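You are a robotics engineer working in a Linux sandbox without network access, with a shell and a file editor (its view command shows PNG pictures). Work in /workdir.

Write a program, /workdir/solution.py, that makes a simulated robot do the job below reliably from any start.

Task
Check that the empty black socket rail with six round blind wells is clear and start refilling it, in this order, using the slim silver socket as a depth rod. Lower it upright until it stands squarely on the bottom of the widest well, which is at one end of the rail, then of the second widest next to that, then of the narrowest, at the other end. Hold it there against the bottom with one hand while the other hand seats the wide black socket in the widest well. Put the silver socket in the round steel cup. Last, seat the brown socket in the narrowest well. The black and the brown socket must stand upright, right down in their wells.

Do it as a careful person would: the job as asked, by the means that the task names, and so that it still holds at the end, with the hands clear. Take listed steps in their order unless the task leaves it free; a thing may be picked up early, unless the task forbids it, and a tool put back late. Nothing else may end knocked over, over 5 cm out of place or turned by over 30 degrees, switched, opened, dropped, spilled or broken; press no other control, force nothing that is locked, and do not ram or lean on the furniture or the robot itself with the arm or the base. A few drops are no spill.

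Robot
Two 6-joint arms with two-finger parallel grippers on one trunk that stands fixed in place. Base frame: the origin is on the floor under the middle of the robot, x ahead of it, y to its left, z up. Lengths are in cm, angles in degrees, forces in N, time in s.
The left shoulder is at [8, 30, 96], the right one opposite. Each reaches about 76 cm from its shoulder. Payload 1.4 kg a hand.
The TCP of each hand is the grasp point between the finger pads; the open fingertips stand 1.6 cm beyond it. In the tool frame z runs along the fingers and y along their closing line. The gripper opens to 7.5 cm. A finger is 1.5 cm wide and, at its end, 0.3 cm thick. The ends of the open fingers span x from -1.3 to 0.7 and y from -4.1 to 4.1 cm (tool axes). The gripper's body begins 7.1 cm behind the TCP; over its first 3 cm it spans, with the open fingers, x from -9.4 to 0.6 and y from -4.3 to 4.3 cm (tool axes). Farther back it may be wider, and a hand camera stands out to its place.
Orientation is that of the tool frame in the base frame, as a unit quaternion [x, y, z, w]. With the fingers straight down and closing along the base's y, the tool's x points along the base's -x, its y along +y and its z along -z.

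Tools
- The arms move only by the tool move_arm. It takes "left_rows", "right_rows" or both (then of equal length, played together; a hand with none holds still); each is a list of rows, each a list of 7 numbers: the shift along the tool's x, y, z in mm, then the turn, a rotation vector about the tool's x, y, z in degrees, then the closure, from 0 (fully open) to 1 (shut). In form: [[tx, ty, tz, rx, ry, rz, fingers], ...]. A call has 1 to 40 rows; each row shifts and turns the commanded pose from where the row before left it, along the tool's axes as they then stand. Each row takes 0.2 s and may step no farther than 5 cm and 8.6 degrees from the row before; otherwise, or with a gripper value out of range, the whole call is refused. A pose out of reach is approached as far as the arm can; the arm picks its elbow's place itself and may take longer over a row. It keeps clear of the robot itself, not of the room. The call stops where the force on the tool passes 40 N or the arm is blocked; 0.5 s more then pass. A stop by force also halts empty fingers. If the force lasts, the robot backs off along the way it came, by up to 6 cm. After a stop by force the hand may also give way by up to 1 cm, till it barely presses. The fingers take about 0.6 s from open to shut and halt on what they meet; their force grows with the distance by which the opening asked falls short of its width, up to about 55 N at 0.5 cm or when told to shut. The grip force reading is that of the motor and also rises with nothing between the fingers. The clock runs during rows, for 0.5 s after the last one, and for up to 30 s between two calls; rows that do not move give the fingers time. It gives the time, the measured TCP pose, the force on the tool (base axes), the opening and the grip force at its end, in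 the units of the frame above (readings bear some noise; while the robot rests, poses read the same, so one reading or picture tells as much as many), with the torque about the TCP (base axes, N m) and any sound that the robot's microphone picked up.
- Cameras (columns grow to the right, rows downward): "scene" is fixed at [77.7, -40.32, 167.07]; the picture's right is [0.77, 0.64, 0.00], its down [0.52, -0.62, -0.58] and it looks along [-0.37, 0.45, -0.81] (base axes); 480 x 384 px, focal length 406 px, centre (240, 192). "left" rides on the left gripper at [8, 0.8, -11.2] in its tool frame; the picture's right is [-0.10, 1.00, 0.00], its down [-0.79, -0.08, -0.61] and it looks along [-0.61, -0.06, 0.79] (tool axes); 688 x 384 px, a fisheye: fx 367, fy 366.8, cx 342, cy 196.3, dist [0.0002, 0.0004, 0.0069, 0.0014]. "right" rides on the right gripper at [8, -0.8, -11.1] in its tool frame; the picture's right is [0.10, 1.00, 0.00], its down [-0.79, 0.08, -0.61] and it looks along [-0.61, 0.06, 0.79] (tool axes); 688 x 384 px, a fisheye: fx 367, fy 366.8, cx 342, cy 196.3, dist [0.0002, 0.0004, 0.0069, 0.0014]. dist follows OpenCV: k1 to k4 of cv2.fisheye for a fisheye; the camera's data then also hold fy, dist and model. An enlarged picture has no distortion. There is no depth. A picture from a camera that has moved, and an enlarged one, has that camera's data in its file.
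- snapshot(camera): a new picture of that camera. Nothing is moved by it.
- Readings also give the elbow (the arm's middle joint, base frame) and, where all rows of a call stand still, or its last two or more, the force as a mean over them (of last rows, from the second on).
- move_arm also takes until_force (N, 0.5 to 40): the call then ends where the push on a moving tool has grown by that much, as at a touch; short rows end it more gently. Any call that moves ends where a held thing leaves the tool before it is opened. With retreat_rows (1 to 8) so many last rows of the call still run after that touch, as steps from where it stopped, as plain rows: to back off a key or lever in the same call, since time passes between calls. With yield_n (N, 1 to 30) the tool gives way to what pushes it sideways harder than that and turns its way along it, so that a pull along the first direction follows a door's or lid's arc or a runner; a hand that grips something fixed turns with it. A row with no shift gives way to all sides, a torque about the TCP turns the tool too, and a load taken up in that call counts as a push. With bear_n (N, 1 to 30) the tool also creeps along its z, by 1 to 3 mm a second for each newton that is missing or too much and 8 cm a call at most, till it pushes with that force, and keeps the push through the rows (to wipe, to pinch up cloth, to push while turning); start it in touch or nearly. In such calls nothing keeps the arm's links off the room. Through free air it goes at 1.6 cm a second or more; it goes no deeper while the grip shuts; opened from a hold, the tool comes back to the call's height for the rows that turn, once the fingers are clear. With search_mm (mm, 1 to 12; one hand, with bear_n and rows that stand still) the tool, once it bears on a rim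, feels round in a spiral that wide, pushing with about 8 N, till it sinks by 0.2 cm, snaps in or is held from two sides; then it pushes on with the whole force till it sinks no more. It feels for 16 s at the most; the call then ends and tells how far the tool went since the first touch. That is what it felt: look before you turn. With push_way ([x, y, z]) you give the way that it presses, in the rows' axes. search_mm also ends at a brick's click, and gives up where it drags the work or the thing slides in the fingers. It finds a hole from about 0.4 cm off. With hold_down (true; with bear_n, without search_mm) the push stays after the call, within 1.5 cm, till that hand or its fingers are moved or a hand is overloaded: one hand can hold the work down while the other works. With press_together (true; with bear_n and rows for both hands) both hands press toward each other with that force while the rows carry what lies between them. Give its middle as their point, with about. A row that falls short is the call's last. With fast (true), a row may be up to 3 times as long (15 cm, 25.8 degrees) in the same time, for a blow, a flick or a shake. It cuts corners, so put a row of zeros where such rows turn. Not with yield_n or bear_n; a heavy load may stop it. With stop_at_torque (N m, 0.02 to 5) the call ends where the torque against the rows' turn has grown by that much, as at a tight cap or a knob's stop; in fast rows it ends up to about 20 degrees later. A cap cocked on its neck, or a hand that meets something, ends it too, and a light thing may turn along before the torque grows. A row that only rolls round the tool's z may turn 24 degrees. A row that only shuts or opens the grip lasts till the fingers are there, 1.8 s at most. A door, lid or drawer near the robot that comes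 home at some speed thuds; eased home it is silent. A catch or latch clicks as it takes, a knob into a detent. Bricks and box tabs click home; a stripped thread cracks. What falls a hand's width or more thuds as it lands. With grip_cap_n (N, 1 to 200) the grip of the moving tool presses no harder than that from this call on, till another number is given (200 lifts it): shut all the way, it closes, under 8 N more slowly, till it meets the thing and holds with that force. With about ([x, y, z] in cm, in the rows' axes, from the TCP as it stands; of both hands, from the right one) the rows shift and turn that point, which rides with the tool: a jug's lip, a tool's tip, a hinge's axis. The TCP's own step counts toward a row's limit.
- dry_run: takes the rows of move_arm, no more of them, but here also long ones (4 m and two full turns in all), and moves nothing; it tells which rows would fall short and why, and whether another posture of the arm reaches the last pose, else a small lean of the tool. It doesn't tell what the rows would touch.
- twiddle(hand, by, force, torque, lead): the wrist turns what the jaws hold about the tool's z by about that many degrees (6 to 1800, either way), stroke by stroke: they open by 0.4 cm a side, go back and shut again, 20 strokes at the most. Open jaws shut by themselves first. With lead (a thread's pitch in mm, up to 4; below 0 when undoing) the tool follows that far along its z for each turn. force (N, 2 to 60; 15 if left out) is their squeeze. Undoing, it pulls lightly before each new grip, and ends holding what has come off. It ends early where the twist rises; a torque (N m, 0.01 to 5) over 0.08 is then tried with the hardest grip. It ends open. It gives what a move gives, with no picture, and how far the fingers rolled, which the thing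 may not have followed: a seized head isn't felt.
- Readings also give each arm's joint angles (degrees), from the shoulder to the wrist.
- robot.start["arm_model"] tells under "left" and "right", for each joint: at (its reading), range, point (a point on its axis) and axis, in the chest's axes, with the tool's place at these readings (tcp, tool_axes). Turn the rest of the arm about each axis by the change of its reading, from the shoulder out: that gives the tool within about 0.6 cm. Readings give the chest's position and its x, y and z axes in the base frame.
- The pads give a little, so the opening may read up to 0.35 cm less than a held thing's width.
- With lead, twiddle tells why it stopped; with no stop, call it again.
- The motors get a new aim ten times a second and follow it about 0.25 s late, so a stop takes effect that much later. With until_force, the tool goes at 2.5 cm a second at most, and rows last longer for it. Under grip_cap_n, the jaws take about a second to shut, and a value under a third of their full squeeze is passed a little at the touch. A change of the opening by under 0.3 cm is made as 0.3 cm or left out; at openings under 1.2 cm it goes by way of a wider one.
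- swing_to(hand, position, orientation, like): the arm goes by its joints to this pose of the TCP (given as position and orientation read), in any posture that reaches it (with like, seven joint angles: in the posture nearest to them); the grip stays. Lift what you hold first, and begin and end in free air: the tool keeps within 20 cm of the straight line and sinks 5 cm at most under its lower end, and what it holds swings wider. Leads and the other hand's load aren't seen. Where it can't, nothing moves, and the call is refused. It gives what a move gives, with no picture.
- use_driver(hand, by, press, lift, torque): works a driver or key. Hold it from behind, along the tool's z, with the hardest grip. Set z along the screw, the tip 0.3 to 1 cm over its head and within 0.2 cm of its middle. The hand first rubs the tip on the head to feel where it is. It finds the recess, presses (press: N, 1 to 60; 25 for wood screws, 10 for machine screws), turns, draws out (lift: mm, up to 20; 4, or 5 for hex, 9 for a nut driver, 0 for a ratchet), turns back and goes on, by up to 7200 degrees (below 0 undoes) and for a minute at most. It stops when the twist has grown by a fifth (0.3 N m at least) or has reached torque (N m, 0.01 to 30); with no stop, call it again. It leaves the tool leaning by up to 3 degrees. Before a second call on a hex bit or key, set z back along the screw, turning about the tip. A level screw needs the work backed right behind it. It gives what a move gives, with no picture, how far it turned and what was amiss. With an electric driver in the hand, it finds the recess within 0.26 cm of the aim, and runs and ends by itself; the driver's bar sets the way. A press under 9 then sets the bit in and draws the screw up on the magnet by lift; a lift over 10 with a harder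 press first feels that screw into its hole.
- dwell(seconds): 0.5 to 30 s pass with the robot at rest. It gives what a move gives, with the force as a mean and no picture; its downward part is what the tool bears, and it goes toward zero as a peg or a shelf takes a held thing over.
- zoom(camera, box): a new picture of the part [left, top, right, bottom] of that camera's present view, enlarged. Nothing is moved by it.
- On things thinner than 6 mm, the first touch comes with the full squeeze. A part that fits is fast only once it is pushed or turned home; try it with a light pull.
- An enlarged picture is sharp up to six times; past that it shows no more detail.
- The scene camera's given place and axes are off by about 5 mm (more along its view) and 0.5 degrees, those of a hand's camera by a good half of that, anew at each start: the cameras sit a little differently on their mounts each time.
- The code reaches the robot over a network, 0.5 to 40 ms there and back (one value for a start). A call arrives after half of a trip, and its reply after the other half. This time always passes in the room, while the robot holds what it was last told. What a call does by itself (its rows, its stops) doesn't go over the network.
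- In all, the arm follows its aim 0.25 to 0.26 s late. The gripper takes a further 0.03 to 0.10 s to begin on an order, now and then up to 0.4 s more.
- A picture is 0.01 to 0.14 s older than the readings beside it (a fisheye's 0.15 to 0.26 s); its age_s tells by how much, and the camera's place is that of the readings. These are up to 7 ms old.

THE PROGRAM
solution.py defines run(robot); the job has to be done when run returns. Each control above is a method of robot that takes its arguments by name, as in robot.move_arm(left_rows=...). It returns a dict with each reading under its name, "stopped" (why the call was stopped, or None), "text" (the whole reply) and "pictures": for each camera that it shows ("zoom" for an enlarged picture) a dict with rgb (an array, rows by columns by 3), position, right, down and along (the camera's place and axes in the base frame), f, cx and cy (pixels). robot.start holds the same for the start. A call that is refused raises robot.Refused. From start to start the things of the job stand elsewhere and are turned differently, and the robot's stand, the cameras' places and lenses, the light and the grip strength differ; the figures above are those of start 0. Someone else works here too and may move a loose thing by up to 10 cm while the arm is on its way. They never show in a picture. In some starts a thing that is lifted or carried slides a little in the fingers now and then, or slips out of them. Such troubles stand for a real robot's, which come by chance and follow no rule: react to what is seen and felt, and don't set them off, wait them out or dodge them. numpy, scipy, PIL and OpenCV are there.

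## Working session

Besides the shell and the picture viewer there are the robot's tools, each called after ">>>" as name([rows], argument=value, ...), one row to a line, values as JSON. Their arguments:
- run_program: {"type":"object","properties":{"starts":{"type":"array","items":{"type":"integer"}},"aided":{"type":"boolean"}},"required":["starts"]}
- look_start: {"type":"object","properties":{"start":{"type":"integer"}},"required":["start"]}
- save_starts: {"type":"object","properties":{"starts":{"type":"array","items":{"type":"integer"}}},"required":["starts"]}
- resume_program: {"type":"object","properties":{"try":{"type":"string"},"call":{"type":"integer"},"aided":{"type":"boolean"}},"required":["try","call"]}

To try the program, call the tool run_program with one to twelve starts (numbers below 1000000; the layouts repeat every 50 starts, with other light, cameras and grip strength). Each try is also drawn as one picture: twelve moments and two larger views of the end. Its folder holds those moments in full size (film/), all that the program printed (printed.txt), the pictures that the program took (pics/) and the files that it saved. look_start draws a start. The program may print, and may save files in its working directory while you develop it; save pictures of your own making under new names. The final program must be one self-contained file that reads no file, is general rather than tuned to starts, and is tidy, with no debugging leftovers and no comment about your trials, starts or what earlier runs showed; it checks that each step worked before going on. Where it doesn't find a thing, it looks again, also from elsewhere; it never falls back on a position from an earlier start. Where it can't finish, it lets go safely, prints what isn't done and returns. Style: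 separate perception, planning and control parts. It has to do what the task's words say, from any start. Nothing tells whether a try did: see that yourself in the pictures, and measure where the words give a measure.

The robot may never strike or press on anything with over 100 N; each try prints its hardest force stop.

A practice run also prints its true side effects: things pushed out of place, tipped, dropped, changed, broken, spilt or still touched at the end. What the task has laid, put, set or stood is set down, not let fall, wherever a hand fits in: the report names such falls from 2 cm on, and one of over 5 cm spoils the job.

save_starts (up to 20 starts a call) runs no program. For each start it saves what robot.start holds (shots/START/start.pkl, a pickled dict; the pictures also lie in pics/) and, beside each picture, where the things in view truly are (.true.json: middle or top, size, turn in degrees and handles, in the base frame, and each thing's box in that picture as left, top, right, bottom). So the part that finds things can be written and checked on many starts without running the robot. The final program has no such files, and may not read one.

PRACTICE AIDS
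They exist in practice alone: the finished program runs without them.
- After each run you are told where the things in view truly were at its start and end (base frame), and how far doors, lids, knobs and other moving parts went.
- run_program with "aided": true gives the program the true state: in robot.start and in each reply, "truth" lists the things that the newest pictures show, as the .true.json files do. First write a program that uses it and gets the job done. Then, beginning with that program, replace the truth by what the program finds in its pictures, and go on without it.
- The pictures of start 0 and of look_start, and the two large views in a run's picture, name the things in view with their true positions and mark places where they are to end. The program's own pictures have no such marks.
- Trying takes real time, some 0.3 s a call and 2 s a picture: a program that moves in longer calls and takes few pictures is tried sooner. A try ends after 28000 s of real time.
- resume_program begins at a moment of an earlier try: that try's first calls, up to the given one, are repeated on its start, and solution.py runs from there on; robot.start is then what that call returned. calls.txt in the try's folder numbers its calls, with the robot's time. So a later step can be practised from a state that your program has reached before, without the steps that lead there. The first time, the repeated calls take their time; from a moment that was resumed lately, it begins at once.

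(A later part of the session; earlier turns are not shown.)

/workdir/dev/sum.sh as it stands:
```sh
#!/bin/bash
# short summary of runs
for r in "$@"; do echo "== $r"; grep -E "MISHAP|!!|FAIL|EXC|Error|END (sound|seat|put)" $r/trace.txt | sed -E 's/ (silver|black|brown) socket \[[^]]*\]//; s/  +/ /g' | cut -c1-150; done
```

>>> run_program(starts=[107,120,121,122,123,124,126,127,128,130,131,133], aided=true)

```text
start 107: the program ran to its end; ended at 456 s after 373 calls; force stops 0; side effects: none; picture: runs/026_start107/film.png
truly, at the start (base frame, cm): deep socket middle [49.0, 13.0, 88.5], turned 86.0 degrees; 21 mm well of the 14 to 21 mm rail top [67.0, 11.9, 86.4], turned -120.0 degrees; 19 mm well of the 14 to 21 mm rail top [65.2, 8.8, 86.4], turned -120.0 degrees; 14 mm well of the 14 to 21 mm rail top [58.8, -2.3, 86.4], turned -120.0 degrees; impact socket middle [47.9, 30.6, 87.5], turned 5.0 degrees; steel parts cup middle [79.9, -18.4, 88.5], turned -176.0 degrees; wrench socket middle [46.9, -8.8, 88.0], turned 97.0 degrees; angle iron middle [44.5, -31.3, 87.5], turned -90.0 degrees; box of staples middle [46.5, 41.0, 87.7], turned -80.0 degrees; tape measure middle [58.9, -41.8, 89.5], turned -50.0 degrees; wire wheel eye shield middle [48.4, 49.5, 107.3], turned to -0.0 degrees (shut 0.0, open 70.0); wire wheel middle [58.0, 49.5, 98.5], turned to 0.0 degrees (shut 0.0, open 360.0); grinder switch middle [51.1, 61.0, 89.6], turned to -0.0 degrees (shut 0.0, open 50.0); socket rail middle [63.0, 5.0, 87.1], turned -120.0 degrees
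truly, at the end (base frame, cm): deep socket middle [77.7, -18.6, 88.8], turned 45.0 degrees; 21 mm well of the 14 to 21 mm rail top [67.2, 11.6, 86.4], turned -121.0 degrees; 19 mm well of the 14 to 21 mm rail top [65.3, 8.5, 86.4], turned -121.0 degrees; 14 mm well of the 14 to 21 mm rail top [58.7, -2.5, 86.4], turned -121.0 degrees; impact socket middle [67.3, 11.5, 87.9], turned -51.0 degrees; steel parts cup middle [79.9, -18.4, 88.5], turned -177.0 degrees; wrench socket middle [58.5, -2.5, 88.4], turned 97.0 degrees; angle iron middle [44.5, -31.3, 87.5], turned -90.0 degrees; box of staples middle [46.5, 41.0, 87.7], turned -80.0 degrees; wire wheel eye shield middle [48.4, 49.5, 107.3], turned to -0.0 degrees (shut 0.0, open 70.0); wire wheel middle [58.0, 49.5, 98.5], turned to 0.0 degrees (shut 0.0, open 360.0); tape measure middle [58.9, -41.8, 89.5], turned -50.0 degrees; grinder switch middle [51.1, 61.0, 89.6], turned to -0.0 degrees (shut 0.0, open 50.0)
truly, parts that move: wire wheel eye shield turns from 0 (shut) to 70 (open) degrees: -0 at the start, -0 to -0 on the way, -0 at the end; wire wheel turns from 0 (shut) to 360 (open) degrees: 0 at the start, 0 to 0 on the way, 0 at the end; grinder switch turns from 0 (shut) to 50 (open) degrees: -0 at the start, -0 to -0 on the way, -0 at the end
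204 Mishap: the left arm stopped: stopped in row 10 (left hand): the held thing left the tool; the commanded pose is now the measured one.

start 120: the program ran to its end; ended at 383 s after 330 calls; force stops 0; side effects: none; picture: runs/026_start120/film.png
truly, at the start (base frame, cm): deep socket middle [52.0, 3.3, 88.5], turned -19.0 degrees; 21 mm well of the 14 to 21 mm rail top [67.0, 11.9, 86.4], turned -120.0 degrees; 19 mm well of the 14 to 21 mm rail top [65.2, 8.8, 86.4], turned -120.0 degrees; 14 mm well of the 14 to 21 mm rail top [58.8, -2.3, 86.4], turned -120.0 degrees; impact socket middle [66.2, 22.7, 87.5], turned -38.0 degrees; steel parts cup middle [59.5, -25.2, 88.5], turned -113.0 degrees; wrench socket middle [49.9, -17.1, 88.0], turned -131.0 degrees; angle iron middle [44.5, -31.3, 87.5], turned -90.0 degrees; box of staples middle [46.5, 41.0, 87.7], turned -80.0 degrees; tape measure middle [58.9, -41.8, 89.5], turned -50.0 degrees; wire wheel middle [58.0, 49.5, 98.5], turned to 0.0 degrees (shut 0.0, open 360.0); grinder switch middle [51.1, 61.0, 89.6], turned to -0.0 degrees (shut 0.0, open 50.0); socket rail middle [63.0, 5.0, 87.1], turned -120.0 degrees
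truly, at the end (base frame, cm): deep socket middle [59.7, -25.4, 88.8], turned -51.0 degrees; 21 mm well of the 14 to 21 mm rail top [66.9, 11.8, 86.4], turned -120.0 degrees; 19 mm well of the 14 to 21 mm rail top [65.1, 8.7, 86.4], turned -120.0 degrees; 14 mm well of the 14 to 21 mm rail top [58.7, -2.5, 86.4], turned -120.0 degrees; impact socket middle [66.8, 11.7, 87.9], turned -48.0 degrees; steel parts cup middle [59.5, -25.2, 88.5], turned -113.0 degrees; wrench socket middle [58.6, -2.3, 88.4], turned -117.0 degrees; angle iron middle [44.5, -31.3, 87.5], turned -90.0 degrees; box of staples middle [46.5, 41.0, 87.7], turned -80.0 degrees; wire wheel eye shield middle [48.4, 49.5, 107.3], turned to -0.0 degrees (shut 0.0, open 70.0); tape measure middle [58.9, -41.8, 89.5], turned -50.0 degrees; wire wheel middle [58.0, 49.5, 98.5], turned to 0.0 degrees (shut 0.0, open 360.0); grinder switch middle [51.1, 61.0, 89.6], turned to -0.0 degrees (shut 0.0, open 50.0)
truly, parts that move: wire wheel turns from 0 (shut) to 360 (open) degrees: 0 at the start, 0 to 0 on the way, 0 at the end; grinder switch turns from 0 (shut) to 50 (open) degrees: -0 at the start, -0 to -0 on the way, -0 at the end; wire wheel eye shield turns from 0 (shut) to 70 (open) degrees: -0 at the start, -0 to -0 on the way, -0 at the end

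start 121: the program ran to its end; ended at 365 s after 313 calls; force stops 0; side effects: none; picture: runs/026_start121/film.png
truly, at the start (base frame, cm): deep socket middle [40.3, -2.4, 88.5], turned 123.0 degrees; 21 mm well of the 14 to 21 mm rail top [62.0, 6.9, 86.4], turned -120.0 degrees; 19 mm well of the 14 to 21 mm rail top [60.2, 3.8, 86.4], turned -120.0 degrees; 14 mm well of the 14 to 21 mm rail top [53.8, -7.3, 86.4], turned -120.0 degrees; impact socket middle [52.3, 13.1, 87.5], turned -111.0 degrees; steel parts cup middle [67.0, -29.5, 88.5], turned -17.0 degrees; wrench socket middle [46.8, -18.6, 88.0], turned 85.0 degrees; angle iron middle [39.5, -36.3, 87.5], turned -90.0 degrees; box of staples middle [41.5, 36.0, 87.7], turned -80.0 degrees; wire wheel eye shield middle [43.4, 44.5, 107.3], turned to -0.0 degrees (shut 0.0, open 70.0); tape measure middle [53.9, -46.8, 89.5], turned -50.0 degrees; wire wheel middle [53.0, 44.5, 98.5], turned to 0.0 degrees (shut 0.0, open 360.0); grinder switch middle [46.1, 56.0, 89.6], turned to -0.0 degrees (shut 0.0, open 50.0); socket rail middle [58.0, 0.0, 87.1], turned -120.0 degrees; grinding wheel eye shield middle [43.4, 67.5, 107.3], turned to -0.0 degrees (shut 0.0, open 70.0); grinding wheel middle [53.0, 67.5, 98.5], turned to 0.0 degrees (shut 0.0, open 360.0)
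truly, at the end (base frame, cm): deep socket middle [67.7, -29.6, 88.8], turned 100.0 degrees; 21 mm well of the 14 to 21 mm rail top [62.0, 6.9, 86.4], turned -120.0 degrees; 19 mm well of the 14 to 21 mm rail top [60.2, 3.7, 86.4], turned -120.0 degrees; 14 mm well of the 14 to 21 mm rail top [53.8, -7.4, 86.4], turned -120.0 degrees; impact socket middle [61.9, 6.8, 87.9], turned -113.0 degrees; steel parts cup middle [67.0, -29.5, 88.5], turned -17.0 degrees; wrench socket middle [53.7, -7.4, 88.4], turned 96.0 degrees; angle iron middle [39.5, -36.3, 87.5], turned -90.0 degrees; wire wheel eye shield middle [43.4, 44.5, 107.3], turned to -0.0 degrees (shut 0.0, open 70.0); box of staples middle [41.5, 36.0, 87.7], turned -80.0 degrees; wire wheel middle [53.0, 44.5, 98.5], turned to 0.0 degrees (shut 0.0, open 360.0); tape measure middle [53.9, -46.8, 89.5], turned -50.0 degrees; grinder switch middle [46.1, 56.0, 89.6], turned to -0.0 degrees (shut 0.0, open 50.0); grinding wheel eye shield middle [43.4, 67.5, 107.3], turned to -0.0 degrees (shut 0.0, open 70.0); socket rail middle [58.0, -0.1, 87.1], turned -120.0 degrees; grinding wheel middle [53.0, 67.5, 98.5], turned to 0.0 degrees (shut 0.0, open 360.0)
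truly, parts that move: wire wheel eye shield turns from 0 (shut) to 70 (open) degrees: -0 at the start, -0 to -0 on the way, -0 at the end; wire wheel turns from 0 (shut) to 360 (open) degrees: 0 at the start, 0 to 0 on the way, 0 at the end; grinder switch turns from 0 (shut) to 50 (open) degrees: -0 at the start, -0 to -0 on the way, -0 at the end; grinding wheel eye shield turns from 0 (shut) to 70 (open) degrees: -0 at the start, -0 to -0 on the way, -0 at the end; grinding wheel turns from 0 (shut) to 360 (open) degrees: 0 at the start, 0 to 0 on the way, 0 at the end

start 122: the program ran to its end; ended at 383 s after 333 calls; force stops 0; side effects: none; picture: runs/026_start122/film.png
truly, at the start (base frame, cm): deep socket middle [46.4, 15.6, 88.5], turned 46.0 degrees; 21 mm well of the 14 to 21 mm rail top [62.0, 11.9, 86.4], turned -120.0 degrees; 19 mm well of the 14 to 21 mm rail top [60.2, 8.8, 86.4], turned -120.0 degrees; 14 mm well of the 14 to 21 mm rail top [53.8, -2.3, 86.4], turned -120.0 degrees; impact socket middle [40.3, 19.5, 87.5], turned 154.0 degrees; steel parts cup middle [60.6, -14.0, 88.5], turned 146.0 degrees; wrench socket middle [47.8, 3.7, 88.0], turned 118.0 degrees; angle iron middle [39.5, -31.3, 87.5], turned -90.0 degrees; box of staples middle [41.5, 41.0, 87.7], turned -80.0 degrees; wire wheel middle [53.0, 49.5, 98.5], turned to 0.0 degrees (shut 0.0, open 360.0); tape measure middle [53.9, -41.8, 89.5], turned -50.0 degrees; socket rail middle [58.0, 5.0, 87.1], turned -120.0 degrees; grinder switch middle [46.1, 61.0, 89.6], turned to -0.0 degrees (shut 0.0, open 50.0); bench grinder cord middle [80.1, 41.2, 90.0]
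truly, at the end (base frame, cm): deep socket middle [60.7, -14.0, 88.8], turned 19.0 degrees; 21 mm well of the 14 to 21 mm rail top [62.0, 11.8, 86.4], turned -121.0 degrees; 19 mm well of the 14 to 21 mm rail top [60.2, 8.7, 86.4], turned -121.0 degrees; 14 mm well of the 14 to 21 mm rail top [53.6, -2.4, 86.4], turned -121.0 degrees; impact socket middle [62.1, 11.8, 87.9], turned 138.0 degrees; steel parts cup middle [60.6, -14.0, 88.5], turned 146.0 degrees; wrench socket middle [53.5, -2.3, 88.4], turned 109.0 degrees; angle iron middle [39.5, -31.3, 87.5], turned -90.0 degrees; box of staples middle [41.5, 41.0, 87.7], turned -80.0 degrees; wire wheel eye shield middle [43.4, 49.5, 107.3], turned to -0.0 degrees (shut 0.0, open 70.0); tape measure middle [53.9, -41.8, 89.5], turned -50.0 degrees; wire wheel middle [53.0, 49.5, 98.5], turned to 0.0 degrees (shut 0.0, open 360.0); grinder switch middle [46.1, 61.0, 89.6], turned to -0.0 degrees (shut 0.0, open 50.0); socket rail middle [57.9, 4.9, 87.1], turned -121.0 degrees
truly, parts that move: wire wheel turns from 0 (shut) to 360 (open) degrees: 0 at the start, 0 to 0 on the way, 0 at the end; grinder switch turns from 0 (shut) to 50 (open) degrees: -0 at the start, -0 to -0 on the way, -0 at the end; grinding wheel eye shield turns from 0 (shut) to 70 (open) degrees: -0 at the start, -0 to -0 on the way, -0 at the end; grinding wheel turns from 0 (shut) to 360 (open) degrees: 0 at the start, 0 to 0 on the way, 0 at the end; wire wheel eye shield turns from 0 (shut) to 70 (open) degrees: -0 at the start, -0 to -0 on the way, -0 at the end

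start 123: the program ran to its end; ended at 469 s after 380 calls; force stops 0; side effects: none; picture: runs/026_start123/film.png
truly, at the start (base frame, cm): deep socket middle [45.5, 0.7, 88.5], turned 171.0 degrees; 21 mm well of the 14 to 21 mm rail top [67.0, 6.9, 86.4], turned -120.0 degrees; 19 mm well of the 14 to 21 mm rail top [65.2, 3.8, 86.4], turned -120.0 degrees; 14 mm well of the 14 to 21 mm rail top [58.8, -7.3, 86.4], turned -120.0 degrees; impact socket middle [43.4, 23.4, 87.5], turned 79.0 degrees; steel parts cup middle [71.2, -19.1, 88.5], turned 48.0 degrees; wrench socket middle [49.1, -10.1, 88.0], turned -97.0 degrees; angle iron middle [44.5, -36.3, 87.5], turned -90.0 degrees; box of staples middle [46.5, 36.0, 87.7], turned -80.0 degrees; wire wheel eye shield middle [48.4, 44.5, 107.3], turned to -0.0 degrees (shut 0.0, open 70.0); wire wheel middle [58.0, 44.5, 98.5], turned to 0.0 degrees (shut 0.0, open 360.0); tape measure middle [58.9, -46.8, 89.5], turned -50.0 degrees; grinder switch middle [51.1, 56.0, 89.6], turned to -0.0 degrees (shut 0.0, open 50.0); socket rail middle [63.0, 0.0, 87.1], turned -120.0 degrees; grinding wheel eye shield middle [48.4, 67.5, 107.3], turned to -0.0 degrees (shut 0.0, open 70.0); grinding wheel middle [58.0, 67.5, 98.5], turned to 0.0 degrees (shut 0.0, open 360.0)
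truly, at the end (base frame, cm): deep socket middle [71.3, -19.2, 88.8], turned 150.0 degrees; 21 mm well of the 14 to 21 mm rail top [67.0, 6.9, 86.4], turned -120.0 degrees; 19 mm well of the 14 to 21 mm rail top [65.2, 3.7, 86.4], turned -120.0 degrees; 14 mm well of the 14 to 21 mm rail top [58.7, -7.4, 86.4], turned -120.0 degrees; impact socket middle [67.0, 6.9, 87.9], turned 68.0 degrees; steel parts cup middle [71.2, -19.1, 88.5], turned 48.0 degrees; wrench socket middle [58.7, -7.5, 88.4], turned -101.0 degrees; wire wheel eye shield middle [48.4, 44.5, 107.3], turned to -0.0 degrees (shut 0.0, open 70.0); box of staples middle [46.5, 36.0, 87.7], turned -80.0 degrees; angle iron middle [44.5, -36.3, 87.5], turned -90.0 degrees; wire wheel middle [58.0, 44.5, 98.5], turned to 0.0 degrees (shut 0.0, open 360.0); grinder switch middle [51.1, 56.0, 89.6], turned to -0.0 degrees (shut 0.0, open 50.0); tape measure middle [58.9, -46.8, 89.5], turned -50.0 degrees; grinding wheel eye shield middle [48.4, 67.5, 107.3], turned to -0.0 degrees (shut 0.0, open 70.0)
truly, parts that move: wire wheel eye shield turns from 0 (shut) to 70 (open) degrees: -0 at the start, -0 to -0 on the way, -0 at the end; wire wheel turns from 0 (shut) to 360 (open) degrees: 0 at the start, 0 to 0 on the way, 0 at the end; grinder switch turns from 0 (shut) to 50 (open) degrees: -0 at the start, -0 to -0 on the way, -0 at the end; grinding wheel eye shield turns from 0 (shut) to 70 (open) degrees: -0 at the start, -0 to -0 on the way, -0 at the end; grinding wheel turns from 0 (shut) to 360 (open) degrees: 0 at the start, 0 to 0 on the way, 0 at the end
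196 Mishap: the left arm stopped: stopped in row 4 (left hand): the held thing left the tool; the commanded pose is now the measured one.
314 Mishap: the brown socket is not where it was.

start 124: the program ran to its end; ended at 396 s after 331 calls; force stops 0; side effects: none; picture: runs/026_start124/film.png
truly, at the start (base frame, cm): deep socket middle [43.3, -1.8, 88.5], turned 33.0 degrees; 21 mm well of the 14 to 21 mm rail top [67.0, 11.9, 86.4], turned -120.0 degrees; 19 mm well of the 14 to 21 mm rail top [65.2, 8.8, 86.4], turned -120.0 degrees; 14 mm well of the 14 to 21 mm rail top [58.8, -2.3, 86.4], turned -120.0 degrees; impact socket middle [49.9, 23.2, 87.5], turned 88.0 degrees; steel parts cup middle [71.6, -19.5, 88.5], turned 152.0 degrees; wrench socket middle [65.7, -8.7, 88.0], turned 34.0 degrees; angle iron middle [44.5, -31.3, 87.5], turned -90.0 degrees; box of staples middle [46.5, 41.0, 87.7], turned -80.0 degrees; tape measure middle [58.9, -41.8, 89.5], turned -50.0 degrees; wire wheel middle [58.0, 49.5, 98.5], turned to 0.0 degrees (shut 0.0, open 360.0); grinder switch middle [51.1, 61.0, 89.6], turned to -0.0 degrees (shut 0.0, open 50.0); socket rail middle [63.0, 5.0, 87.1], turned -120.0 degrees
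truly, at the end (base frame, cm): deep socket middle [72.1, -19.3, 88.8], turned 9.0 degrees; 21 mm well of the 14 to 21 mm rail top [67.0, 11.8, 86.4], turned -120.0 degrees; 19 mm well of the 14 to 21 mm rail top [65.1, 8.7, 86.4], turned -120.0 degrees; 14 mm well of the 14 to 21 mm rail top [58.7, -2.4, 86.4], turned -120.0 degrees; impact socket middle [67.0, 11.7, 87.9], turned 82.0 degrees; steel parts cup middle [71.6, -19.5, 88.5], turned 152.0 degrees; wrench socket middle [58.6, -2.5, 88.4], turned 42.0 degrees; angle iron middle [44.5, -31.3, 87.5], turned -90.0 degrees; box of staples middle [46.5, 41.0, 87.7], turned -80.0 degrees; wire wheel middle [58.0, 49.5, 98.5], turned to 0.0 degrees (shut 0.0, open 360.0); tape measure middle [58.9, -41.8, 89.5], turned -50.0 degrees; grinder switch middle [51.1, 61.0, 89.6], turned to -0.0 degrees (shut 0.0, open 50.0)
truly, parts that move: wire wheel turns from 0 (shut) to 360 (open) degrees: 0 at the start, 0 to 0 on the way, 0 at the end; grinder switch turns from 0 (shut) to 50 (open) degrees: -0 at the start, -0 to -0 on the way, -0 at the end

start 126: the program ran to its end; ended at 398 s after 355 calls; force stops 0; side effects: none; picture: runs/026_start126/film.png
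truly, at the start (base frame, cm): deep socket middle [42.9, 9.5, 88.5], turned -61.0 degrees; 21 mm well of the 14 to 21 mm rail top [57.0, 11.9, 86.4], turned -120.0 degrees; 19 mm well of the 14 to 21 mm rail top [55.2, 8.8, 86.4], turned -120.0 degrees; 14 mm well of the 14 to 21 mm rail top [48.8, -2.3, 86.4], turned -120.0 degrees; impact socket middle [51.8, 18.1, 87.5], turned -109.0 degrees; steel parts cup middle [62.2, -18.4, 88.5], turned -6.0 degrees; wrench socket middle [45.5, -15.6, 88.0], turned 134.0 degrees; angle iron middle [34.5, -31.3, 87.5], turned -90.0 degrees; box of staples middle [36.5, 41.0, 87.7], turned -80.0 degrees; tape measure middle [48.9, -41.8, 89.5], turned -50.0 degrees; wire wheel middle [48.0, 49.5, 98.5], turned to 0.0 degrees (shut 0.0, open 360.0); socket rail middle [53.0, 5.0, 87.1], turned -120.0 degrees; ratchet strap middle [76.4, -31.9, 89.5], turned -60.0 degrees; bench grinder cord middle [75.1, 41.2, 90.0]; club hammer middle [70.3, -46.9, 87.9], turned 177.0 degrees
truly, at the end (base frame, cm): deep socket middle [62.6, -18.1, 88.8], turned -101.0 degrees; 21 mm well of the 14 to 21 mm rail top [57.0, 11.9, 86.4], turned -120.0 degrees; 19 mm well of the 14 to 21 mm rail top [55.1, 8.8, 86.4], turned -120.0 degrees; 14 mm well of the 14 to 21 mm rail top [48.7, -2.4, 86.4], turned -120.0 degrees; impact socket middle [56.8, 11.9, 87.9], turned -114.0 degrees; steel parts cup middle [62.2, -18.4, 88.5], turned -6.0 degrees; wrench socket middle [48.6, -2.5, 88.4], turned 147.0 degrees; angle iron middle [34.5, -31.3, 87.5], turned -90.0 degrees; box of staples middle [36.5, 41.0, 87.7], turned -80.0 degrees; tape measure middle [48.9, -41.8, 89.5], turned -50.0 degrees; wire wheel middle [48.0, 49.5, 98.5],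 turned to 0.0 degrees (shut 0.0, open 360.0); socket rail middle [53.0, 5.0, 87.1], turned -120.0 degrees
truly, parts that move: wire wheel turns from 0 (shut) to 360 (open) degrees: 0 at the start, 0 to 0 on the way, 0 at the end

start 127: the program ran to its end; ended at 468 s after 378 calls; force stops 0; side effects: none; picture: runs/026_start127/film.png
truly, at the start (base frame, cm): deep socket middle [50.6, 7.9, 88.5], turned -124.0 degrees; 21 mm well of the 14 to 21 mm rail top [72.0, 16.9, 86.4], turned -120.0 degrees; 19 mm well of the 14 to 21 mm rail top [70.2, 13.8, 86.4], turned -120.0 degrees; 14 mm well of the 14 to 21 mm rail top [63.8, 2.7, 86.4], turned -120.0 degrees; impact socket middle [52.4, 26.6, 87.5], turned -138.0 degrees; steel parts cup middle [66.5, -23.9, 88.5], turned 85.0 degrees; wrench socket middle [61.5, -4.7, 88.0], turned 120.0 degrees; angle iron middle [49.5, -26.3, 87.5], turned -90.0 degrees; box of staples middle [51.5, 46.0, 87.7], turned -80.0 degrees; tape measure middle [63.9, -36.8, 89.5], turned -50.0 degrees; wire wheel eye shield middle [53.4, 54.5, 107.3], turned to -0.0 degrees (shut 0.0, open 70.0); socket rail middle [68.0, 10.0, 87.1], turned -120.0 degrees; wire wheel middle [63.0, 54.5, 98.5], turned to 0.0 degrees (shut 0.0, open 360.0); grinder switch middle [56.1, 66.0, 89.6], turned to -0.0 degrees (shut 0.0, open 50.0)
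truly, at the end (base frame, cm): deep socket middle [66.9, -24.0, 88.8], turned -162.0 degrees; 21 mm well of the 14 to 21 mm rail top [71.5, 17.2, 86.4], turned -119.0 degrees; 19 mm well of the 14 to 21 mm rail top [69.8, 14.0, 86.4], turned -119.0 degrees; 14 mm well of the 14 to 21 mm rail top [63.6, 2.7, 86.4], turned -119.0 degrees; impact socket middle [71.7, 17.1, 87.9], turned -152.0 degrees; steel parts cup middle [66.5, -23.9, 88.5], turned 85.0 degrees; wrench socket middle [63.6, 2.8, 88.4], turned 137.0 degrees; angle iron middle [49.5, -26.3, 87.5], turned -90.0 degrees; box of staples middle [51.5, 46.0, 87.7], turned -80.0 degrees; wire wheel eye shield middle [53.4, 54.5, 107.3], turned to -0.0 degrees (shut 0.0, open 70.0); tape measure middle [63.9, -36.8, 89.5], turned -50.0 degrees; wire wheel middle [63.0, 54.5, 98.5], turned to 0.0 degrees (shut 0.0, open 360.0)
truly, parts that move: wire wheel eye shield turns from 0 (shut) to 70 (open) degrees: -0 at the start, -0 to -0 on the way, -0 at the end; wire wheel turns from 0 (shut) to 360 (open) degrees: 0 at the start, 0 to 0 on the way, 0 at the end; grinder switch turns from 0 (shut) to 50 (open) degrees: -0 at the start, -0 to -0 on the way, -0 at the end
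199 Mishap: the left arm stopped: stopped in row 4 (left hand): the held thing left the tool; the commanded pose is now the measured one.

start 128: the program ran to its end; ended at 374 s after 320 calls; force stops 0; side effects: none; picture: runs/026_start128/film.png
truly, at the start (base frame, cm): deep socket middle [47.0, -10.0, 88.5], turned -92.0 degrees; 21 mm well of the 14 to 21 mm rail top [62.0, 6.9, 86.4], turned -120.0 degrees; 19 mm well of the 14 to 21 mm rail top [60.2, 3.8, 86.4], turned -120.0 degrees; 14 mm well of the 14 to 21 mm rail top [53.8, -7.3, 86.4], turned -120.0 degrees; impact socket middle [44.2, 8.7, 87.5], turned 41.0 degrees; steel parts cup middle [56.4, -34.6, 88.5], turned 47.0 degrees; wrench socket middle [45.3, -20.0, 88.0], turned -106.0 degrees; angle iron middle [39.5, -36.3, 87.5], turned -90.0 degrees; box of staples middle [41.5, 36.0, 87.7], turned -80.0 degrees; wire wheel middle [53.0, 44.5, 98.5], turned to 0.0 degrees (shut 0.0, open 360.0); tape measure middle [53.9, -46.8, 89.5], turned -50.0 degrees; grinder switch middle [46.1, 56.0, 89.6], turned to -0.0 degrees (shut 0.0, open 50.0); socket rail middle [58.0, 0.0, 87.1], turned -120.0 degrees; grinding wheel middle [53.0, 67.5, 98.5], turned to 0.0 degrees (shut 0.0, open 360.0)
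truly, at the end (base frame, cm): deep socket middle [56.3, -34.5, 88.8], turned -118.0 degrees; 21 mm well of the 14 to 21 mm rail top [62.4, 6.8, 86.4], turned -121.0 degrees; 19 mm well of the 14 to 21 mm rail top [60.5, 3.7, 86.4], turned -121.0 degrees; 14 mm well of the 14 to 21 mm rail top [53.9, -7.3, 86.4], turned -121.0 degrees; impact socket middle [62.5, 6.6, 87.9], turned 52.0 degrees; steel parts cup middle [56.4, -34.6, 88.5], turned 47.0 degrees; wrench socket middle [53.8, -7.3, 88.4], turned -95.0 degrees; angle iron middle [39.5, -36.3, 87.5], turned -90.0 degrees; box of staples middle [41.5, 36.0, 87.7], turned -80.0 degrees; wire wheel middle [53.0, 44.5, 98.5], turned to 0.0 degrees (shut 0.0, open 360.0); grinder switch middle [46.1, 56.0, 89.6], turned to -0.0 degrees (shut 0.0, open 50.0); tape measure middle [53.9, -46.8, 89.5], turned -50.0 degrees; socket rail middle [58.3, -0.1, 87.1], turned -121.0 degrees; grinding wheel middle [53.0, 67.5, 98.5], turned to 0.0 degrees (shut 0.0, open 360.0)
truly, parts that move: wire wheel turns from 0 (shut) to 360 (open) degrees: 0 at the start, 0 to 0 on the way, 0 at the end; grinder switch turns from 0 (shut) to 50 (open) degrees: -0 at the start, -0 to -0 on the way, -0 at the end; grinding wheel turns from 0 (shut) to 360 (open) degrees: 0 at the start, 0 to 0 on the way, 0 at the end

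start 130: the program ran to its end; ended at 337 s after 293 calls; force stops 0; side effects: none; picture: runs/026_start130/film.png
truly, at the start (base frame, cm): deep socket middle [42.2, 3.3, 88.5], turned -175.0 degrees; 21 mm well of the 14 to 21 mm rail top [62.0, 6.9, 86.4], turned -120.0 degrees; 19 mm well of the 14 to 21 mm rail top [60.2, 3.8, 86.4], turned -120.0 degrees; 14 mm well of the 14 to 21 mm rail top [53.8, -7.3, 86.4], turned -120.0 degrees; impact socket middle [43.2, 18.3, 87.5], turned 90.0 degrees; steel parts cup middle [53.5, -31.7, 88.5], turned -70.0 degrees; wrench socket middle [46.0, -14.5, 88.0], turned 27.0 degrees; angle iron middle [39.5, -36.3, 87.5], turned -90.0 degrees; box of staples middle [41.5, 36.0, 87.7], turned -80.0 degrees; wire wheel eye shield middle [43.4, 44.5, 107.3], turned to -0.0 degrees (shut 0.0, open 70.0); wire wheel middle [53.0, 44.5, 98.5], turned to 0.0 degrees (shut 0.0, open 360.0); tape measure middle [53.9, -46.8, 89.5], turned -50.0 degrees; grinder switch middle [46.1, 56.0, 89.6], turned to -0.0 degrees (shut 0.0, open 50.0); socket rail middle [58.0, 0.0, 87.1], turned -120.0 degrees; grinding wheel middle [53.0, 67.5, 98.5], turned to 0.0 degrees (shut 0.0, open 360.0)
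truly, at the end (base frame, cm): deep socket middle [53.5, -31.6, 88.8], turned 141.0 degrees; 21 mm well of the 14 to 21 mm rail top [62.1, 6.9, 86.4], turned -120.0 degrees; 19 mm well of the 14 to 21 mm rail top [60.2, 3.8, 86.4], turned -120.0 degrees; 14 mm well of the 14 to 21 mm rail top [53.8, -7.3, 86.4], turned -120.0 degrees; impact socket middle [62.0, 6.8, 87.9], turned 85.0 degrees; steel parts cup middle [53.5, -31.7, 88.5], turned -71.0 degrees; wrench socket middle [53.7, -7.4, 88.4], turned 30.0 degrees; wire wheel eye shield middle [43.4, 44.5, 107.3], turned to -0.0 degrees (shut 0.0, open 70.0); box of staples middle [41.5, 36.0, 87.7], turned -80.0 degrees; angle iron middle [39.5, -36.3, 87.5], turned -90.0 degrees; wire wheel middle [53.0, 44.5, 98.5], turned to 0.0 degrees (shut 0.0, open 360.0); tape measure middle [53.9, -46.8, 89.5], turned -50.0 degrees; grinder switch middle [46.1, 56.0, 89.6], turned to -0.0 degrees (shut 0.0, open 50.0); socket rail middle [58.0, 0.0, 87.1], turned -120.0 degrees; grinding wheel middle [53.0, 67.5, 98.5], turned to 0.0 degrees (shut 0.0, open 360.0)
truly, parts that move: wire wheel eye shield turns from 0 (shut) to 70 (open) degrees: -0 at the start, -0 to -0 on the way, -0 at the end; wire wheel turns from 0 (shut) to 360 (open) degrees: 0 at the start, 0 to 0 on the way, 0 at the end; grinder switch turns from 0 (shut) to 50 (open) degrees: -0 at the start, -0 to -0 on the way, -0 at the end; grinding wheel turns from 0 (shut) to 360 (open) degrees: 0 at the start, 0 to 0 on the way, 0 at the end

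start 131: the program ran to its end; ended at 426 s after 347 calls; force stops 0; side effects: none; picture: runs/026_start131/film.png
truly, at the start (base frame, cm): deep socket middle [45.0, 5.9, 88.5], turned 21.0 degrees; 21 mm well of the 14 to 21 mm rail top [67.0, 11.9, 86.4], turned -120.0 degrees; 19 mm well of the 14 to 21 mm rail top [65.2, 8.8, 86.4], turned -120.0 degrees; 14 mm well of the 14 to 21 mm rail top [58.8, -2.3, 86.4], turned -120.0 degrees; impact socket middle [51.5, 30.6, 87.5], turned -88.0 degrees; steel parts cup middle [72.2, -27.2, 88.5], turned 158.0 degrees; wrench socket middle [64.5, -7.5, 88.0], turned -90.0 degrees; angle iron middle [44.5, -31.3, 87.5], turned -90.0 degrees; box of staples middle [46.5, 41.0, 87.7], turned -80.0 degrees; tape measure middle [58.9, -41.8, 89.5], turned -50.0 degrees; wire wheel eye shield middle [48.4, 49.5, 107.3], turned to -0.0 degrees (shut 0.0, open 70.0); wire wheel middle [58.0, 49.5, 98.5], turned to 0.0 degrees (shut 0.0, open 360.0); grinder switch middle [51.1, 61.0, 89.6], turned to -0.0 degrees (shut 0.0, open 50.0); socket rail middle [63.0, 5.0, 87.1], turned -120.0 degrees
truly, at the end (base frame, cm): deep socket middle [72.1, -27.1, 88.8], turned -33.0 degrees; 21 mm well of the 14 to 21 mm rail top [67.1, 11.8, 86.4], turned -121.0 degrees; 19 mm well of the 14 to 21 mm rail top [65.3, 8.6, 86.4], turned -121.0 degrees; 14 mm well of the 14 to 21 mm rail top [58.8, -2.4, 86.4], turned -121.0 degrees; impact socket middle [67.3, 11.8, 87.9], turned -125.0 degrees; steel parts cup middle [72.2, -27.2, 88.5], turned 158.0 degrees; wrench socket middle [58.9, -2.4, 88.4], turned -95.0 degrees; angle iron middle [44.5, -31.3, 87.5], turned -90.0 degrees; box of staples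 middle [46.5, 41.0, 87.7], turned -80.0 degrees; wire wheel eye shield middle [48.4, 49.5, 107.3], turned to -0.0 degrees (shut 0.0, open 70.0); tape measure middle [58.9, -41.8, 89.5], turned -50.0 degrees; wire wheel middle [58.0, 49.5, 98.5], turned to 0.0 degrees (shut 0.0, open 360.0); grinder switch middle [51.1, 61.0, 89.6], turned to -0.0 degrees (shut 0.0, open 50.0); socket rail middle [63.1, 4.9, 87.1], turned -121.0 degrees
truly, parts that move: wire wheel eye shield turns from 0 (shut) to 70 (open) degrees: -0 at the start, -0 to -0 on the way, -0 at the end; wire wheel turns from 0 (shut) to 360 (open) degrees: 0 at the start, 0 to 0 on the way, 0 at the end; grinder switch turns from 0 (shut) to 50 (open) degrees: -0 at the start, -0 to -0 on the way, -0 at the end; grinding wheel eye shield turns from 0 (shut) to 70 (open) degrees: -0 at the start, -0 to -0 on the way, -0 at the end; grinding wheel turns from 0 (shut) to 360 (open) degrees: 0 at the start, 0 to 0 on the way, 0 at the end
186 Mishap: the black socket is not where it was.

start 133: the program ran to its end; ended at 380 s after 335 calls; force stops 0; side effects: none; picture: runs/026_start133/film.png
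truly, at the start (base frame, cm): deep socket middle [43.3, 12.8, 88.5], turned 40.0 degrees; 21 mm well of the 14 to 21 mm rail top [57.0, 6.9, 86.4], turned -120.0 degrees; 19 mm well of the 14 to 21 mm rail top [55.2, 3.8, 86.4], turned -120.0 degrees; 14 mm well of the 14 to 21 mm rail top [48.8, -7.3, 86.4], turned -120.0 degrees; impact socket middle [45.4, 26.1, 87.5], turned 84.0 degrees; steel parts cup middle [64.9, -19.2, 88.5], turned 176.0 degrees; wrench socket middle [39.7, -5.4, 88.0], turned 138.0 degrees; angle iron middle [34.5, -36.3, 87.5], turned -90.0 degrees; box of staples middle [36.5, 36.0, 87.7], turned -80.0 degrees; wire wheel middle [48.0, 44.5, 98.5], turned to 0.0 degrees (shut 0.0, open 360.0); tape measure middle [48.9, -46.8, 89.5], turned -50.0 degrees; bench grinder cord middle [75.1, 36.2, 90.0]; socket rail middle [53.0, 0.0, 87.1], turned -120.0 degrees; ratchet strap middle [76.4, -36.9, 89.5], turned -60.0 degrees; grinding wheel middle [48.0, 67.5, 98.5], turned to 0.0 degrees (shut 0.0, open 360.0); bench grinder plug middle [86.7, 27.0, 110.0], turned -90.0 degrees
truly, at the end (base frame, cm): deep socket middle [65.1, -19.3, 88.8], turned 6.0 degrees; 21 mm well of the 14 to 21 mm rail top [56.9, 6.6, 86.4], turned -120.0 degrees; 19 mm well of the 14 to 21 mm rail top [55.1, 3.5, 86.4], turned -120.0 degrees; 14 mm well of the 14 to 21 mm rail top [48.7, -7.6, 86.4], turned -120.0 degrees; impact socket middle [56.7, 6.6, 87.9], turned 64.0 degrees; steel parts cup middle [64.9, -19.2, 88.5], turned 177.0 degrees; wrench socket middle [48.8, -7.6, 88.4], turned 131.0 degrees; wire wheel eye shield middle [38.4, 44.5, 107.3], turned to -0.0 degrees (shut 0.0, open 70.0); box of staples middle [36.5, 36.0, 87.7], turned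 -80.0 degrees; angle iron middle [34.5, -36.3, 87.5], turned -90.0 degrees; wire wheel middle [48.0, 44.5, 98.5], turned to 0.0 degrees (shut 0.0, open 360.0); tape measure middle [48.9, -46.8, 89.5], turned -50.0 degrees; grinding wheel eye shield middle [38.4, 67.5, 107.3], turned to -0.0 degrees (shut 0.0, open 70.0); socket rail middle [52.9, -0.3, 87.1], turned -120.0 degrees; grinding wheel middle [48.0, 67.5, 98.5], turned to 0.0 degrees (shut 0.0, open 360.0)
truly, parts that move: wire wheel turns from 0 (shut) to 360 (open) degrees: 0 at the start, 0 to 0 on the way, 0 at the end; grinding wheel turns from 0 (shut) to 360 (open) degrees: 0 at the start, 0 to 0 on the way, 0 at the end; grinding wheel eye shield turns from 0 (shut) to 70 (open) degrees: -0 at the start, -0 to -0 on the way, -0 at the end; wire wheel eye shield turns from 0 (shut) to 70 (open) degrees: -0 at the start, -0 to -0 on the way, -0 at the end
```

```bash
cd /workdir && cp -r src /tmp/src_026 && bash dev/sum.sh runs/026_* | head -300
```

```text
== runs/026_start107
 71 END sound left t=81.6 1 rel [ 8.08 -0.19 0.4 ] silver [ 8.08 -0.19 0.4 ] 1 
103 END sound left t=113.4 0 rel [ 4.45 -0.32 0.4 ] silver [ 4.45 -0.32 0.4 ] 0 
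181 END sound right t=223.0 1 rel [-8.24 -0.14 0.4 ] silver [-8.24 -0.14 0.4 ] 1 
 !! 204 stopped in row 10 (left hand): the held thing left the tool; the commanded pose is now the measured one 
 204 settle l 1 calls EXC [ 11.36 -12.81 -0.52] 12.5
204 END seat left t=249.7 0 rel [13.8 20.09 0. ] silver [-8.1 -0.17 0.6 ] 1 EXC
MISHAP 204 Mishap: the left arm stopped: stopped in row 10 (left hand): the held thing left the tool; the commanded pose is now the measured one.
283 END seat left t=346.9 0 rel [ 7.91 -0.15 0.4 ] silver [-8.49 0.15 0.4 ] 2 
313 END put_in_cup right t=388.0 0 rel [-12.68 -24.53 0.3 ] silver [-12.68 -24.53 0.3 ] 0 
370 END seat right t=447.8 0 rel [-8.54 0.23 0.4 ] silver [-12.45 -24.52 0.3 ] 0 
== runs/026_start120
 81 END sound left t=94.2 0 rel [ 7.98 -0.01 0.4 ] silver [ 7.98 -0.01 0.4 ] 0 
113 END sound left t=126.5 1 rel [ 4.28 -0.42 0.4 ] silver [ 4.28 -0.42 0.4 ] 1 
195 END sound right t=222.6 1 rel [-8.41 -0.24 0.4 ] silver [-8.41 -0.24 0.4 ] 1 
254 END seat left t=287.4 0 rel [7.84 0.02 0.4 ] silver [-8.55 -0.2 0.4 ] 1 
284 END put_in_cup right t=328.0 0 rel [-27.84 -12.38 0.3 ] silver [-27.84 -12.38 0.3 ] 0 
328 END seat right t=375.1 0 rel [-8.39 0.12 0.4 ] silver [-27.84 -12.38 0.3 ] 0 
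== runs/026_start121
 65 END sound left t=76.8 0 rel [7.84 0.02 0.4 ] silver [7.84 0.02 0.4 ] 0 
 98 END sound left t=110.5 1 rel [ 4.37 -0.37 0.4 ] silver [ 4.37 -0.37 0.4 ] 1 
177 END sound right t=206.0 1 rel [-8.5 -0.29 0.4 ] silver [-8.5 -0.29 0.4 ] 1 
227 END seat left t=259.2 0 rel [ 7.89 -0.06 0.4 ] silver [-8.36 -0.32 0.4 ] 1 
258 END put_in_cup right t=301.5 0 rel [-20.78 -23.2 0.3 ] silver [-20.78 -23.2 0.3 ] 0 
311 END seat right t=357.9 0 rel [-8.47 0.07 0.4 ] silver [-20.7 -23.15 0.3 ] 0 
== runs/026_start122
 76 END sound left t=93.2 0 rel [ 8.25 -0.09 0.4 ] silver [ 8.25 -0.09 0.4 ] 0 
109 END sound left t=126.6 0 rel [ 4.27 -0.19 0.4 ] silver [ 4.27 -0.19 0.4 ] 0 
186 END sound right t=216.4 1 rel [-8.41 -0.24 0.4 ] silver [-8.41 -0.24 0.4 ] 1 
244 END seat left t=280.0 0 rel [ 8.08 -0.19 0.4 ] silver [-8.32 -0.19 0.4 ] 1 
276 END put_in_cup right t=320.9 0 rel [-15.1 -11.84 0.3 ] silver [-15.1 -11.84 0.3 ] 0 
331 END seat right t=376.2 0 rel [-8.44 0.06 0.4 ] silver [-14.76 -12.13 0.3 ] 0 
== runs/026_start123
 61 END sound left t=73.6 2 rel [ 8.08 -0.19 0.4 ] silver [ 8.08 -0.19 0.4 ] 2 
 93 END sound left t=106.4 1 rel [ 4.3 -0.06 0.4 ] silver [ 4.3 -0.06 0.4 ] 1 
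175 END sound right t=210.0 0 rel [-8.46 -0.15 0.4 ] silver [-8.46 -0.15 0.4 ] 0 
 !! 196 stopped in row 4 (left hand): the held thing left the tool; the commanded pose is now the measured one 
 196 settle l 2 calls EXC [-0.45 0.09 -0.51] 1.0
196 END pick left t=235.1 0 rel [10.3 29.16 0. ] silver [-8.32 -0.19 0.5 ] 1 EXC
MISHAP 196 Mishap: the left arm stopped: stopped in row 4 (left hand): the held thing left the tool; the commanded pose is now the measured one.
274 END seat left t=329.4 0 rel [ 8.11 -0.05 0.4 ] silver [-8.56 0.02 0.4 ] 2 
307 END put_in_cup right t=373.7 0 rel [-12.48 -16.79 0.3 ] silver [-12.48 -16.79 0.3 ] 0 
 314 sight r brown sc 0.06 sh 1.00 ppc 85 tipz 93.50 d [0. 0. 0.] [-0. -0. -0.] err [ 0.19 -0.73 0.62] [ 1.4 -2.5 0.9] FAIL
314 END pick right t=384.2 0 rel [-12.48 -16.79 0.3 ] silver [-12.48 -16.79 0.3 ] 0 EXC
MISHAP 314 Mishap: the brown socket is not where it was.
376 END seat right t=459.9 0 rel [-8.56 0.02 0.4 ] silver [-12.39 -16.74 0.3 ] 0 
== runs/026_start124
 68 END sound left t=84.8 1 rel [ 7.82 -0.34 0.4 ] silver [ 7.82 -0.34 0.4 ] 1 
 99 END sound left t=116.3 0 rel [ 4.3 -0.06 0.4 ] silver [ 4.3 -0.06 0.4 ] 0 
183 END sound right t=222.3 0 rel [-8.25 0.09 0.4 ] silver [-8.25 0.09 0.4 ] 0 
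236 END seat left t=279.5 0 rel [ 7.94 -0.15 0.4 ] silver [-8.25 0.09 0.4 ] 0 
271 END put_in_cup right t=327.0 0 rel [-16.49 -20.03 0.3 ] silver [-16.49 -20.03 0.3 ] 0 
328 END seat right t=387.3 0 rel [-8.61 0.11 0.4 ] silver [-16.41 -19.98 0.3 ] 0 
== runs/026_start126
109 END sound left t=120.8 1 rel [8.06 0.04 0.4 ] silver [8.06 0.04 0.4 ] 1 
136 END sound left t=147.8 1 rel [ 4.3 -0.06 0.4 ] silver [ 4.3 -0.06 0.4 ] 1 
217 END sound right t=239.7 1 rel [-8.06 -0.04 0.4 ] silver [-8.06 -0.04 0.4 ] 1 
269 END seat left t=295.6 0 rel [8.01 0.12 0.4 ] silver [-7.98 0.01 0.4 ] 0 
301 END put_in_cup right t=337.7 0 rel [-15.21 -19.86 0.3 ] silver [-15.21 -19.86 0.3 ] 0 
353 END seat right t=391.5 0 rel [-8.7 0.06 0.4 ] silver [-15.21 -19.86 0.3 ] 0 
== runs/026_start127
 67 END sound left t=82.4 1 rel [ 8.2 -0. 0.4] silver [ 8.2 -0. 0.4] 1 
100 END sound left t=116.6 1 rel [ 4.32 -0.28 0.4 ] silver [ 4.32 -0.28 0.4 ] 1 
183 END sound right t=218.1 1 rel [-8.7 0.06 0.4 ] silver [-8.7 0.06 0.4 ] 1 
 !! 199 stopped in row 4 (left hand): the held thing left the tool; the commanded pose is now the measured one 
 199 settle l 2 calls EXC [-0.5 0.04 -0.78] 0.9
199 END pick left t=238.6 0 rel [ 6.26 22.55 0. ] silver [-8.7 0.06 0.4 ] 1 EXC
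MISHAP 199 Mishap: the left arm stopped: stopped in row 4 (left hand): the held thing left the tool; the commanded pose is now the measured one.
275 END seat left t=339.0 0 rel [7.84 0.02 0.4 ] silver [-8.88 0.18 0.4 ] 0 
313 END put_in_cup right t=390.5 0 rel [-29.86 -16.08 0.3 ] silver [-29.86 -16.08 0.3 ] 0 
375 END seat right t=458.1 0 rel [-8.37 0.05 0.4 ] silver [-30.21 -15.83 0.3 ] 0 
== runs/026_start128
 64 END sound left t=76.0 1 rel [ 7.95 -0.37 0.4 ] silver [ 7.95 -0.37 0.4 ] 1 
 95 END sound left t=108.3 1 rel [ 4.42 -0.45 0.4 ] silver [ 4.42 -0.45 0.4 ] 1 
177 END sound right t=203.3 1 rel [-8.71 0.28 0.4 ] silver [-8.71 0.28 0.4 ] 1 
236 END seat left t=271.0 0 rel [ 7.91 -0.15 0.4 ] silver [-8.46 0.29 0.4 ] 0 
264 END put_in_cup right t=310.7 0 rel [-30.52 -16. 0.3 ] silver [-30.52 -16. 0.3 ] 0 
318 END seat right t=367.6 0 rel [-8.49 0.15 0.4 ] silver [-30.52 -16. 0.3 ] 0 
== runs/026_start130
 61 END sound left t=69.1 0 rel [ 8.2 -0. 0.4] silver [ 8.2 -0. 0.4] 0 
 94 END sound left t=103.4 1 rel [ 4.35 -0.14 0.4 ] silver [ 4.35 -0.14 0.4 ] 1 
167 END sound right t=189.0 0 rel [-8.65 -0.03 0.4 ] silver [-8.65 -0.03 0.4 ] 0 
216 END seat left t=241.4 0 rel [ 7.89 -0.06 0.4 ] silver [-8.56 0.02 0.4 ] 0 
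244 END put_in_cup right t=280.7 0 rel [-29.62 -11.9 0.3 ] silver [-29.62 -11.9 0.3 ] 0 
291 END seat right t=330.8 0 rel [-8.56 0.02 0.4 ] silver [-29.62 -11.9 0.3 ] 0 
== runs/026_start131
 68 END sound left t=81.5 2 rel [ 8.26 -0.31 0.4 ] silver [ 8.26 -0.31 0.4 ] 2 
 97 END sound left t=111.2 1 rel [ 4.27 -0.19 0.4 ] silver [ 4.27 -0.19 0.4 ] 1 
181 END sound right t=213.7 0 rel [-8.3 0.17 0.4 ] silver [-8.3 0.17 0.4 ] 0 
 186 sight l black sc 0.08 sh 0.96 ppc 95 tipz 93.22 d [0. 0. 0.] [0. 0. 0.] err [ 0.22 2.75 -0.78] [-2.2 2.5 -1.6] FAIL
186 END pick left t=222.5 0 rel [-8.3 0.17 0.4 ] silver [-8.3 0.17 0.4 ] 0 EXC
MISHAP 186 Mishap: the black socket is not where it was.
250 END seat left t=309.0 0 rel [8.16 0.01 0.4 ] silver [-8.35 0.11 0.4 ] 0 
283 END put_in_cup right t=354.3 0 rel [-22.79 -24.2 0.3 ] silver [-22.79 -24.2 0.3 ] 0 
345 END seat right t=418.4 0 rel [-8.42 -0.16 0.4 ] silver [-22.79 -24.2 0.3 ] 0 
== runs/026_start133
 64 END sound left t=74.0 1 rel [ 7.98 -0.01 0.4 ] silver [ 7.98 -0.01 0.4 ] 1 
 93 END sound left t=102.8 0 rel [ 4.3 -0.06 0.4 ] silver [ 4.3 -0.06 0.4 ] 0 
178 END sound right t=201.5 1 rel [-8.36 -0.32 0.4 ] silver [-8.36 -0.32 0.4 ] 1 
239 END seat left t=264.5 0 rel [7.88 0.16 0.4 ] silver [-8.31 -0.41 0.4 ] 1 
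277 END put_in_cup right t=313.6 0 rel [-10.58 -20.08 0.3 ] silver [-10.58 -20.08 0.3 ] 0 
333 END seat right t=373.6 0 rel [-8.37 -0.1 0.4 ] silver [-10.35 -20.07 0.3 ] 0 
```

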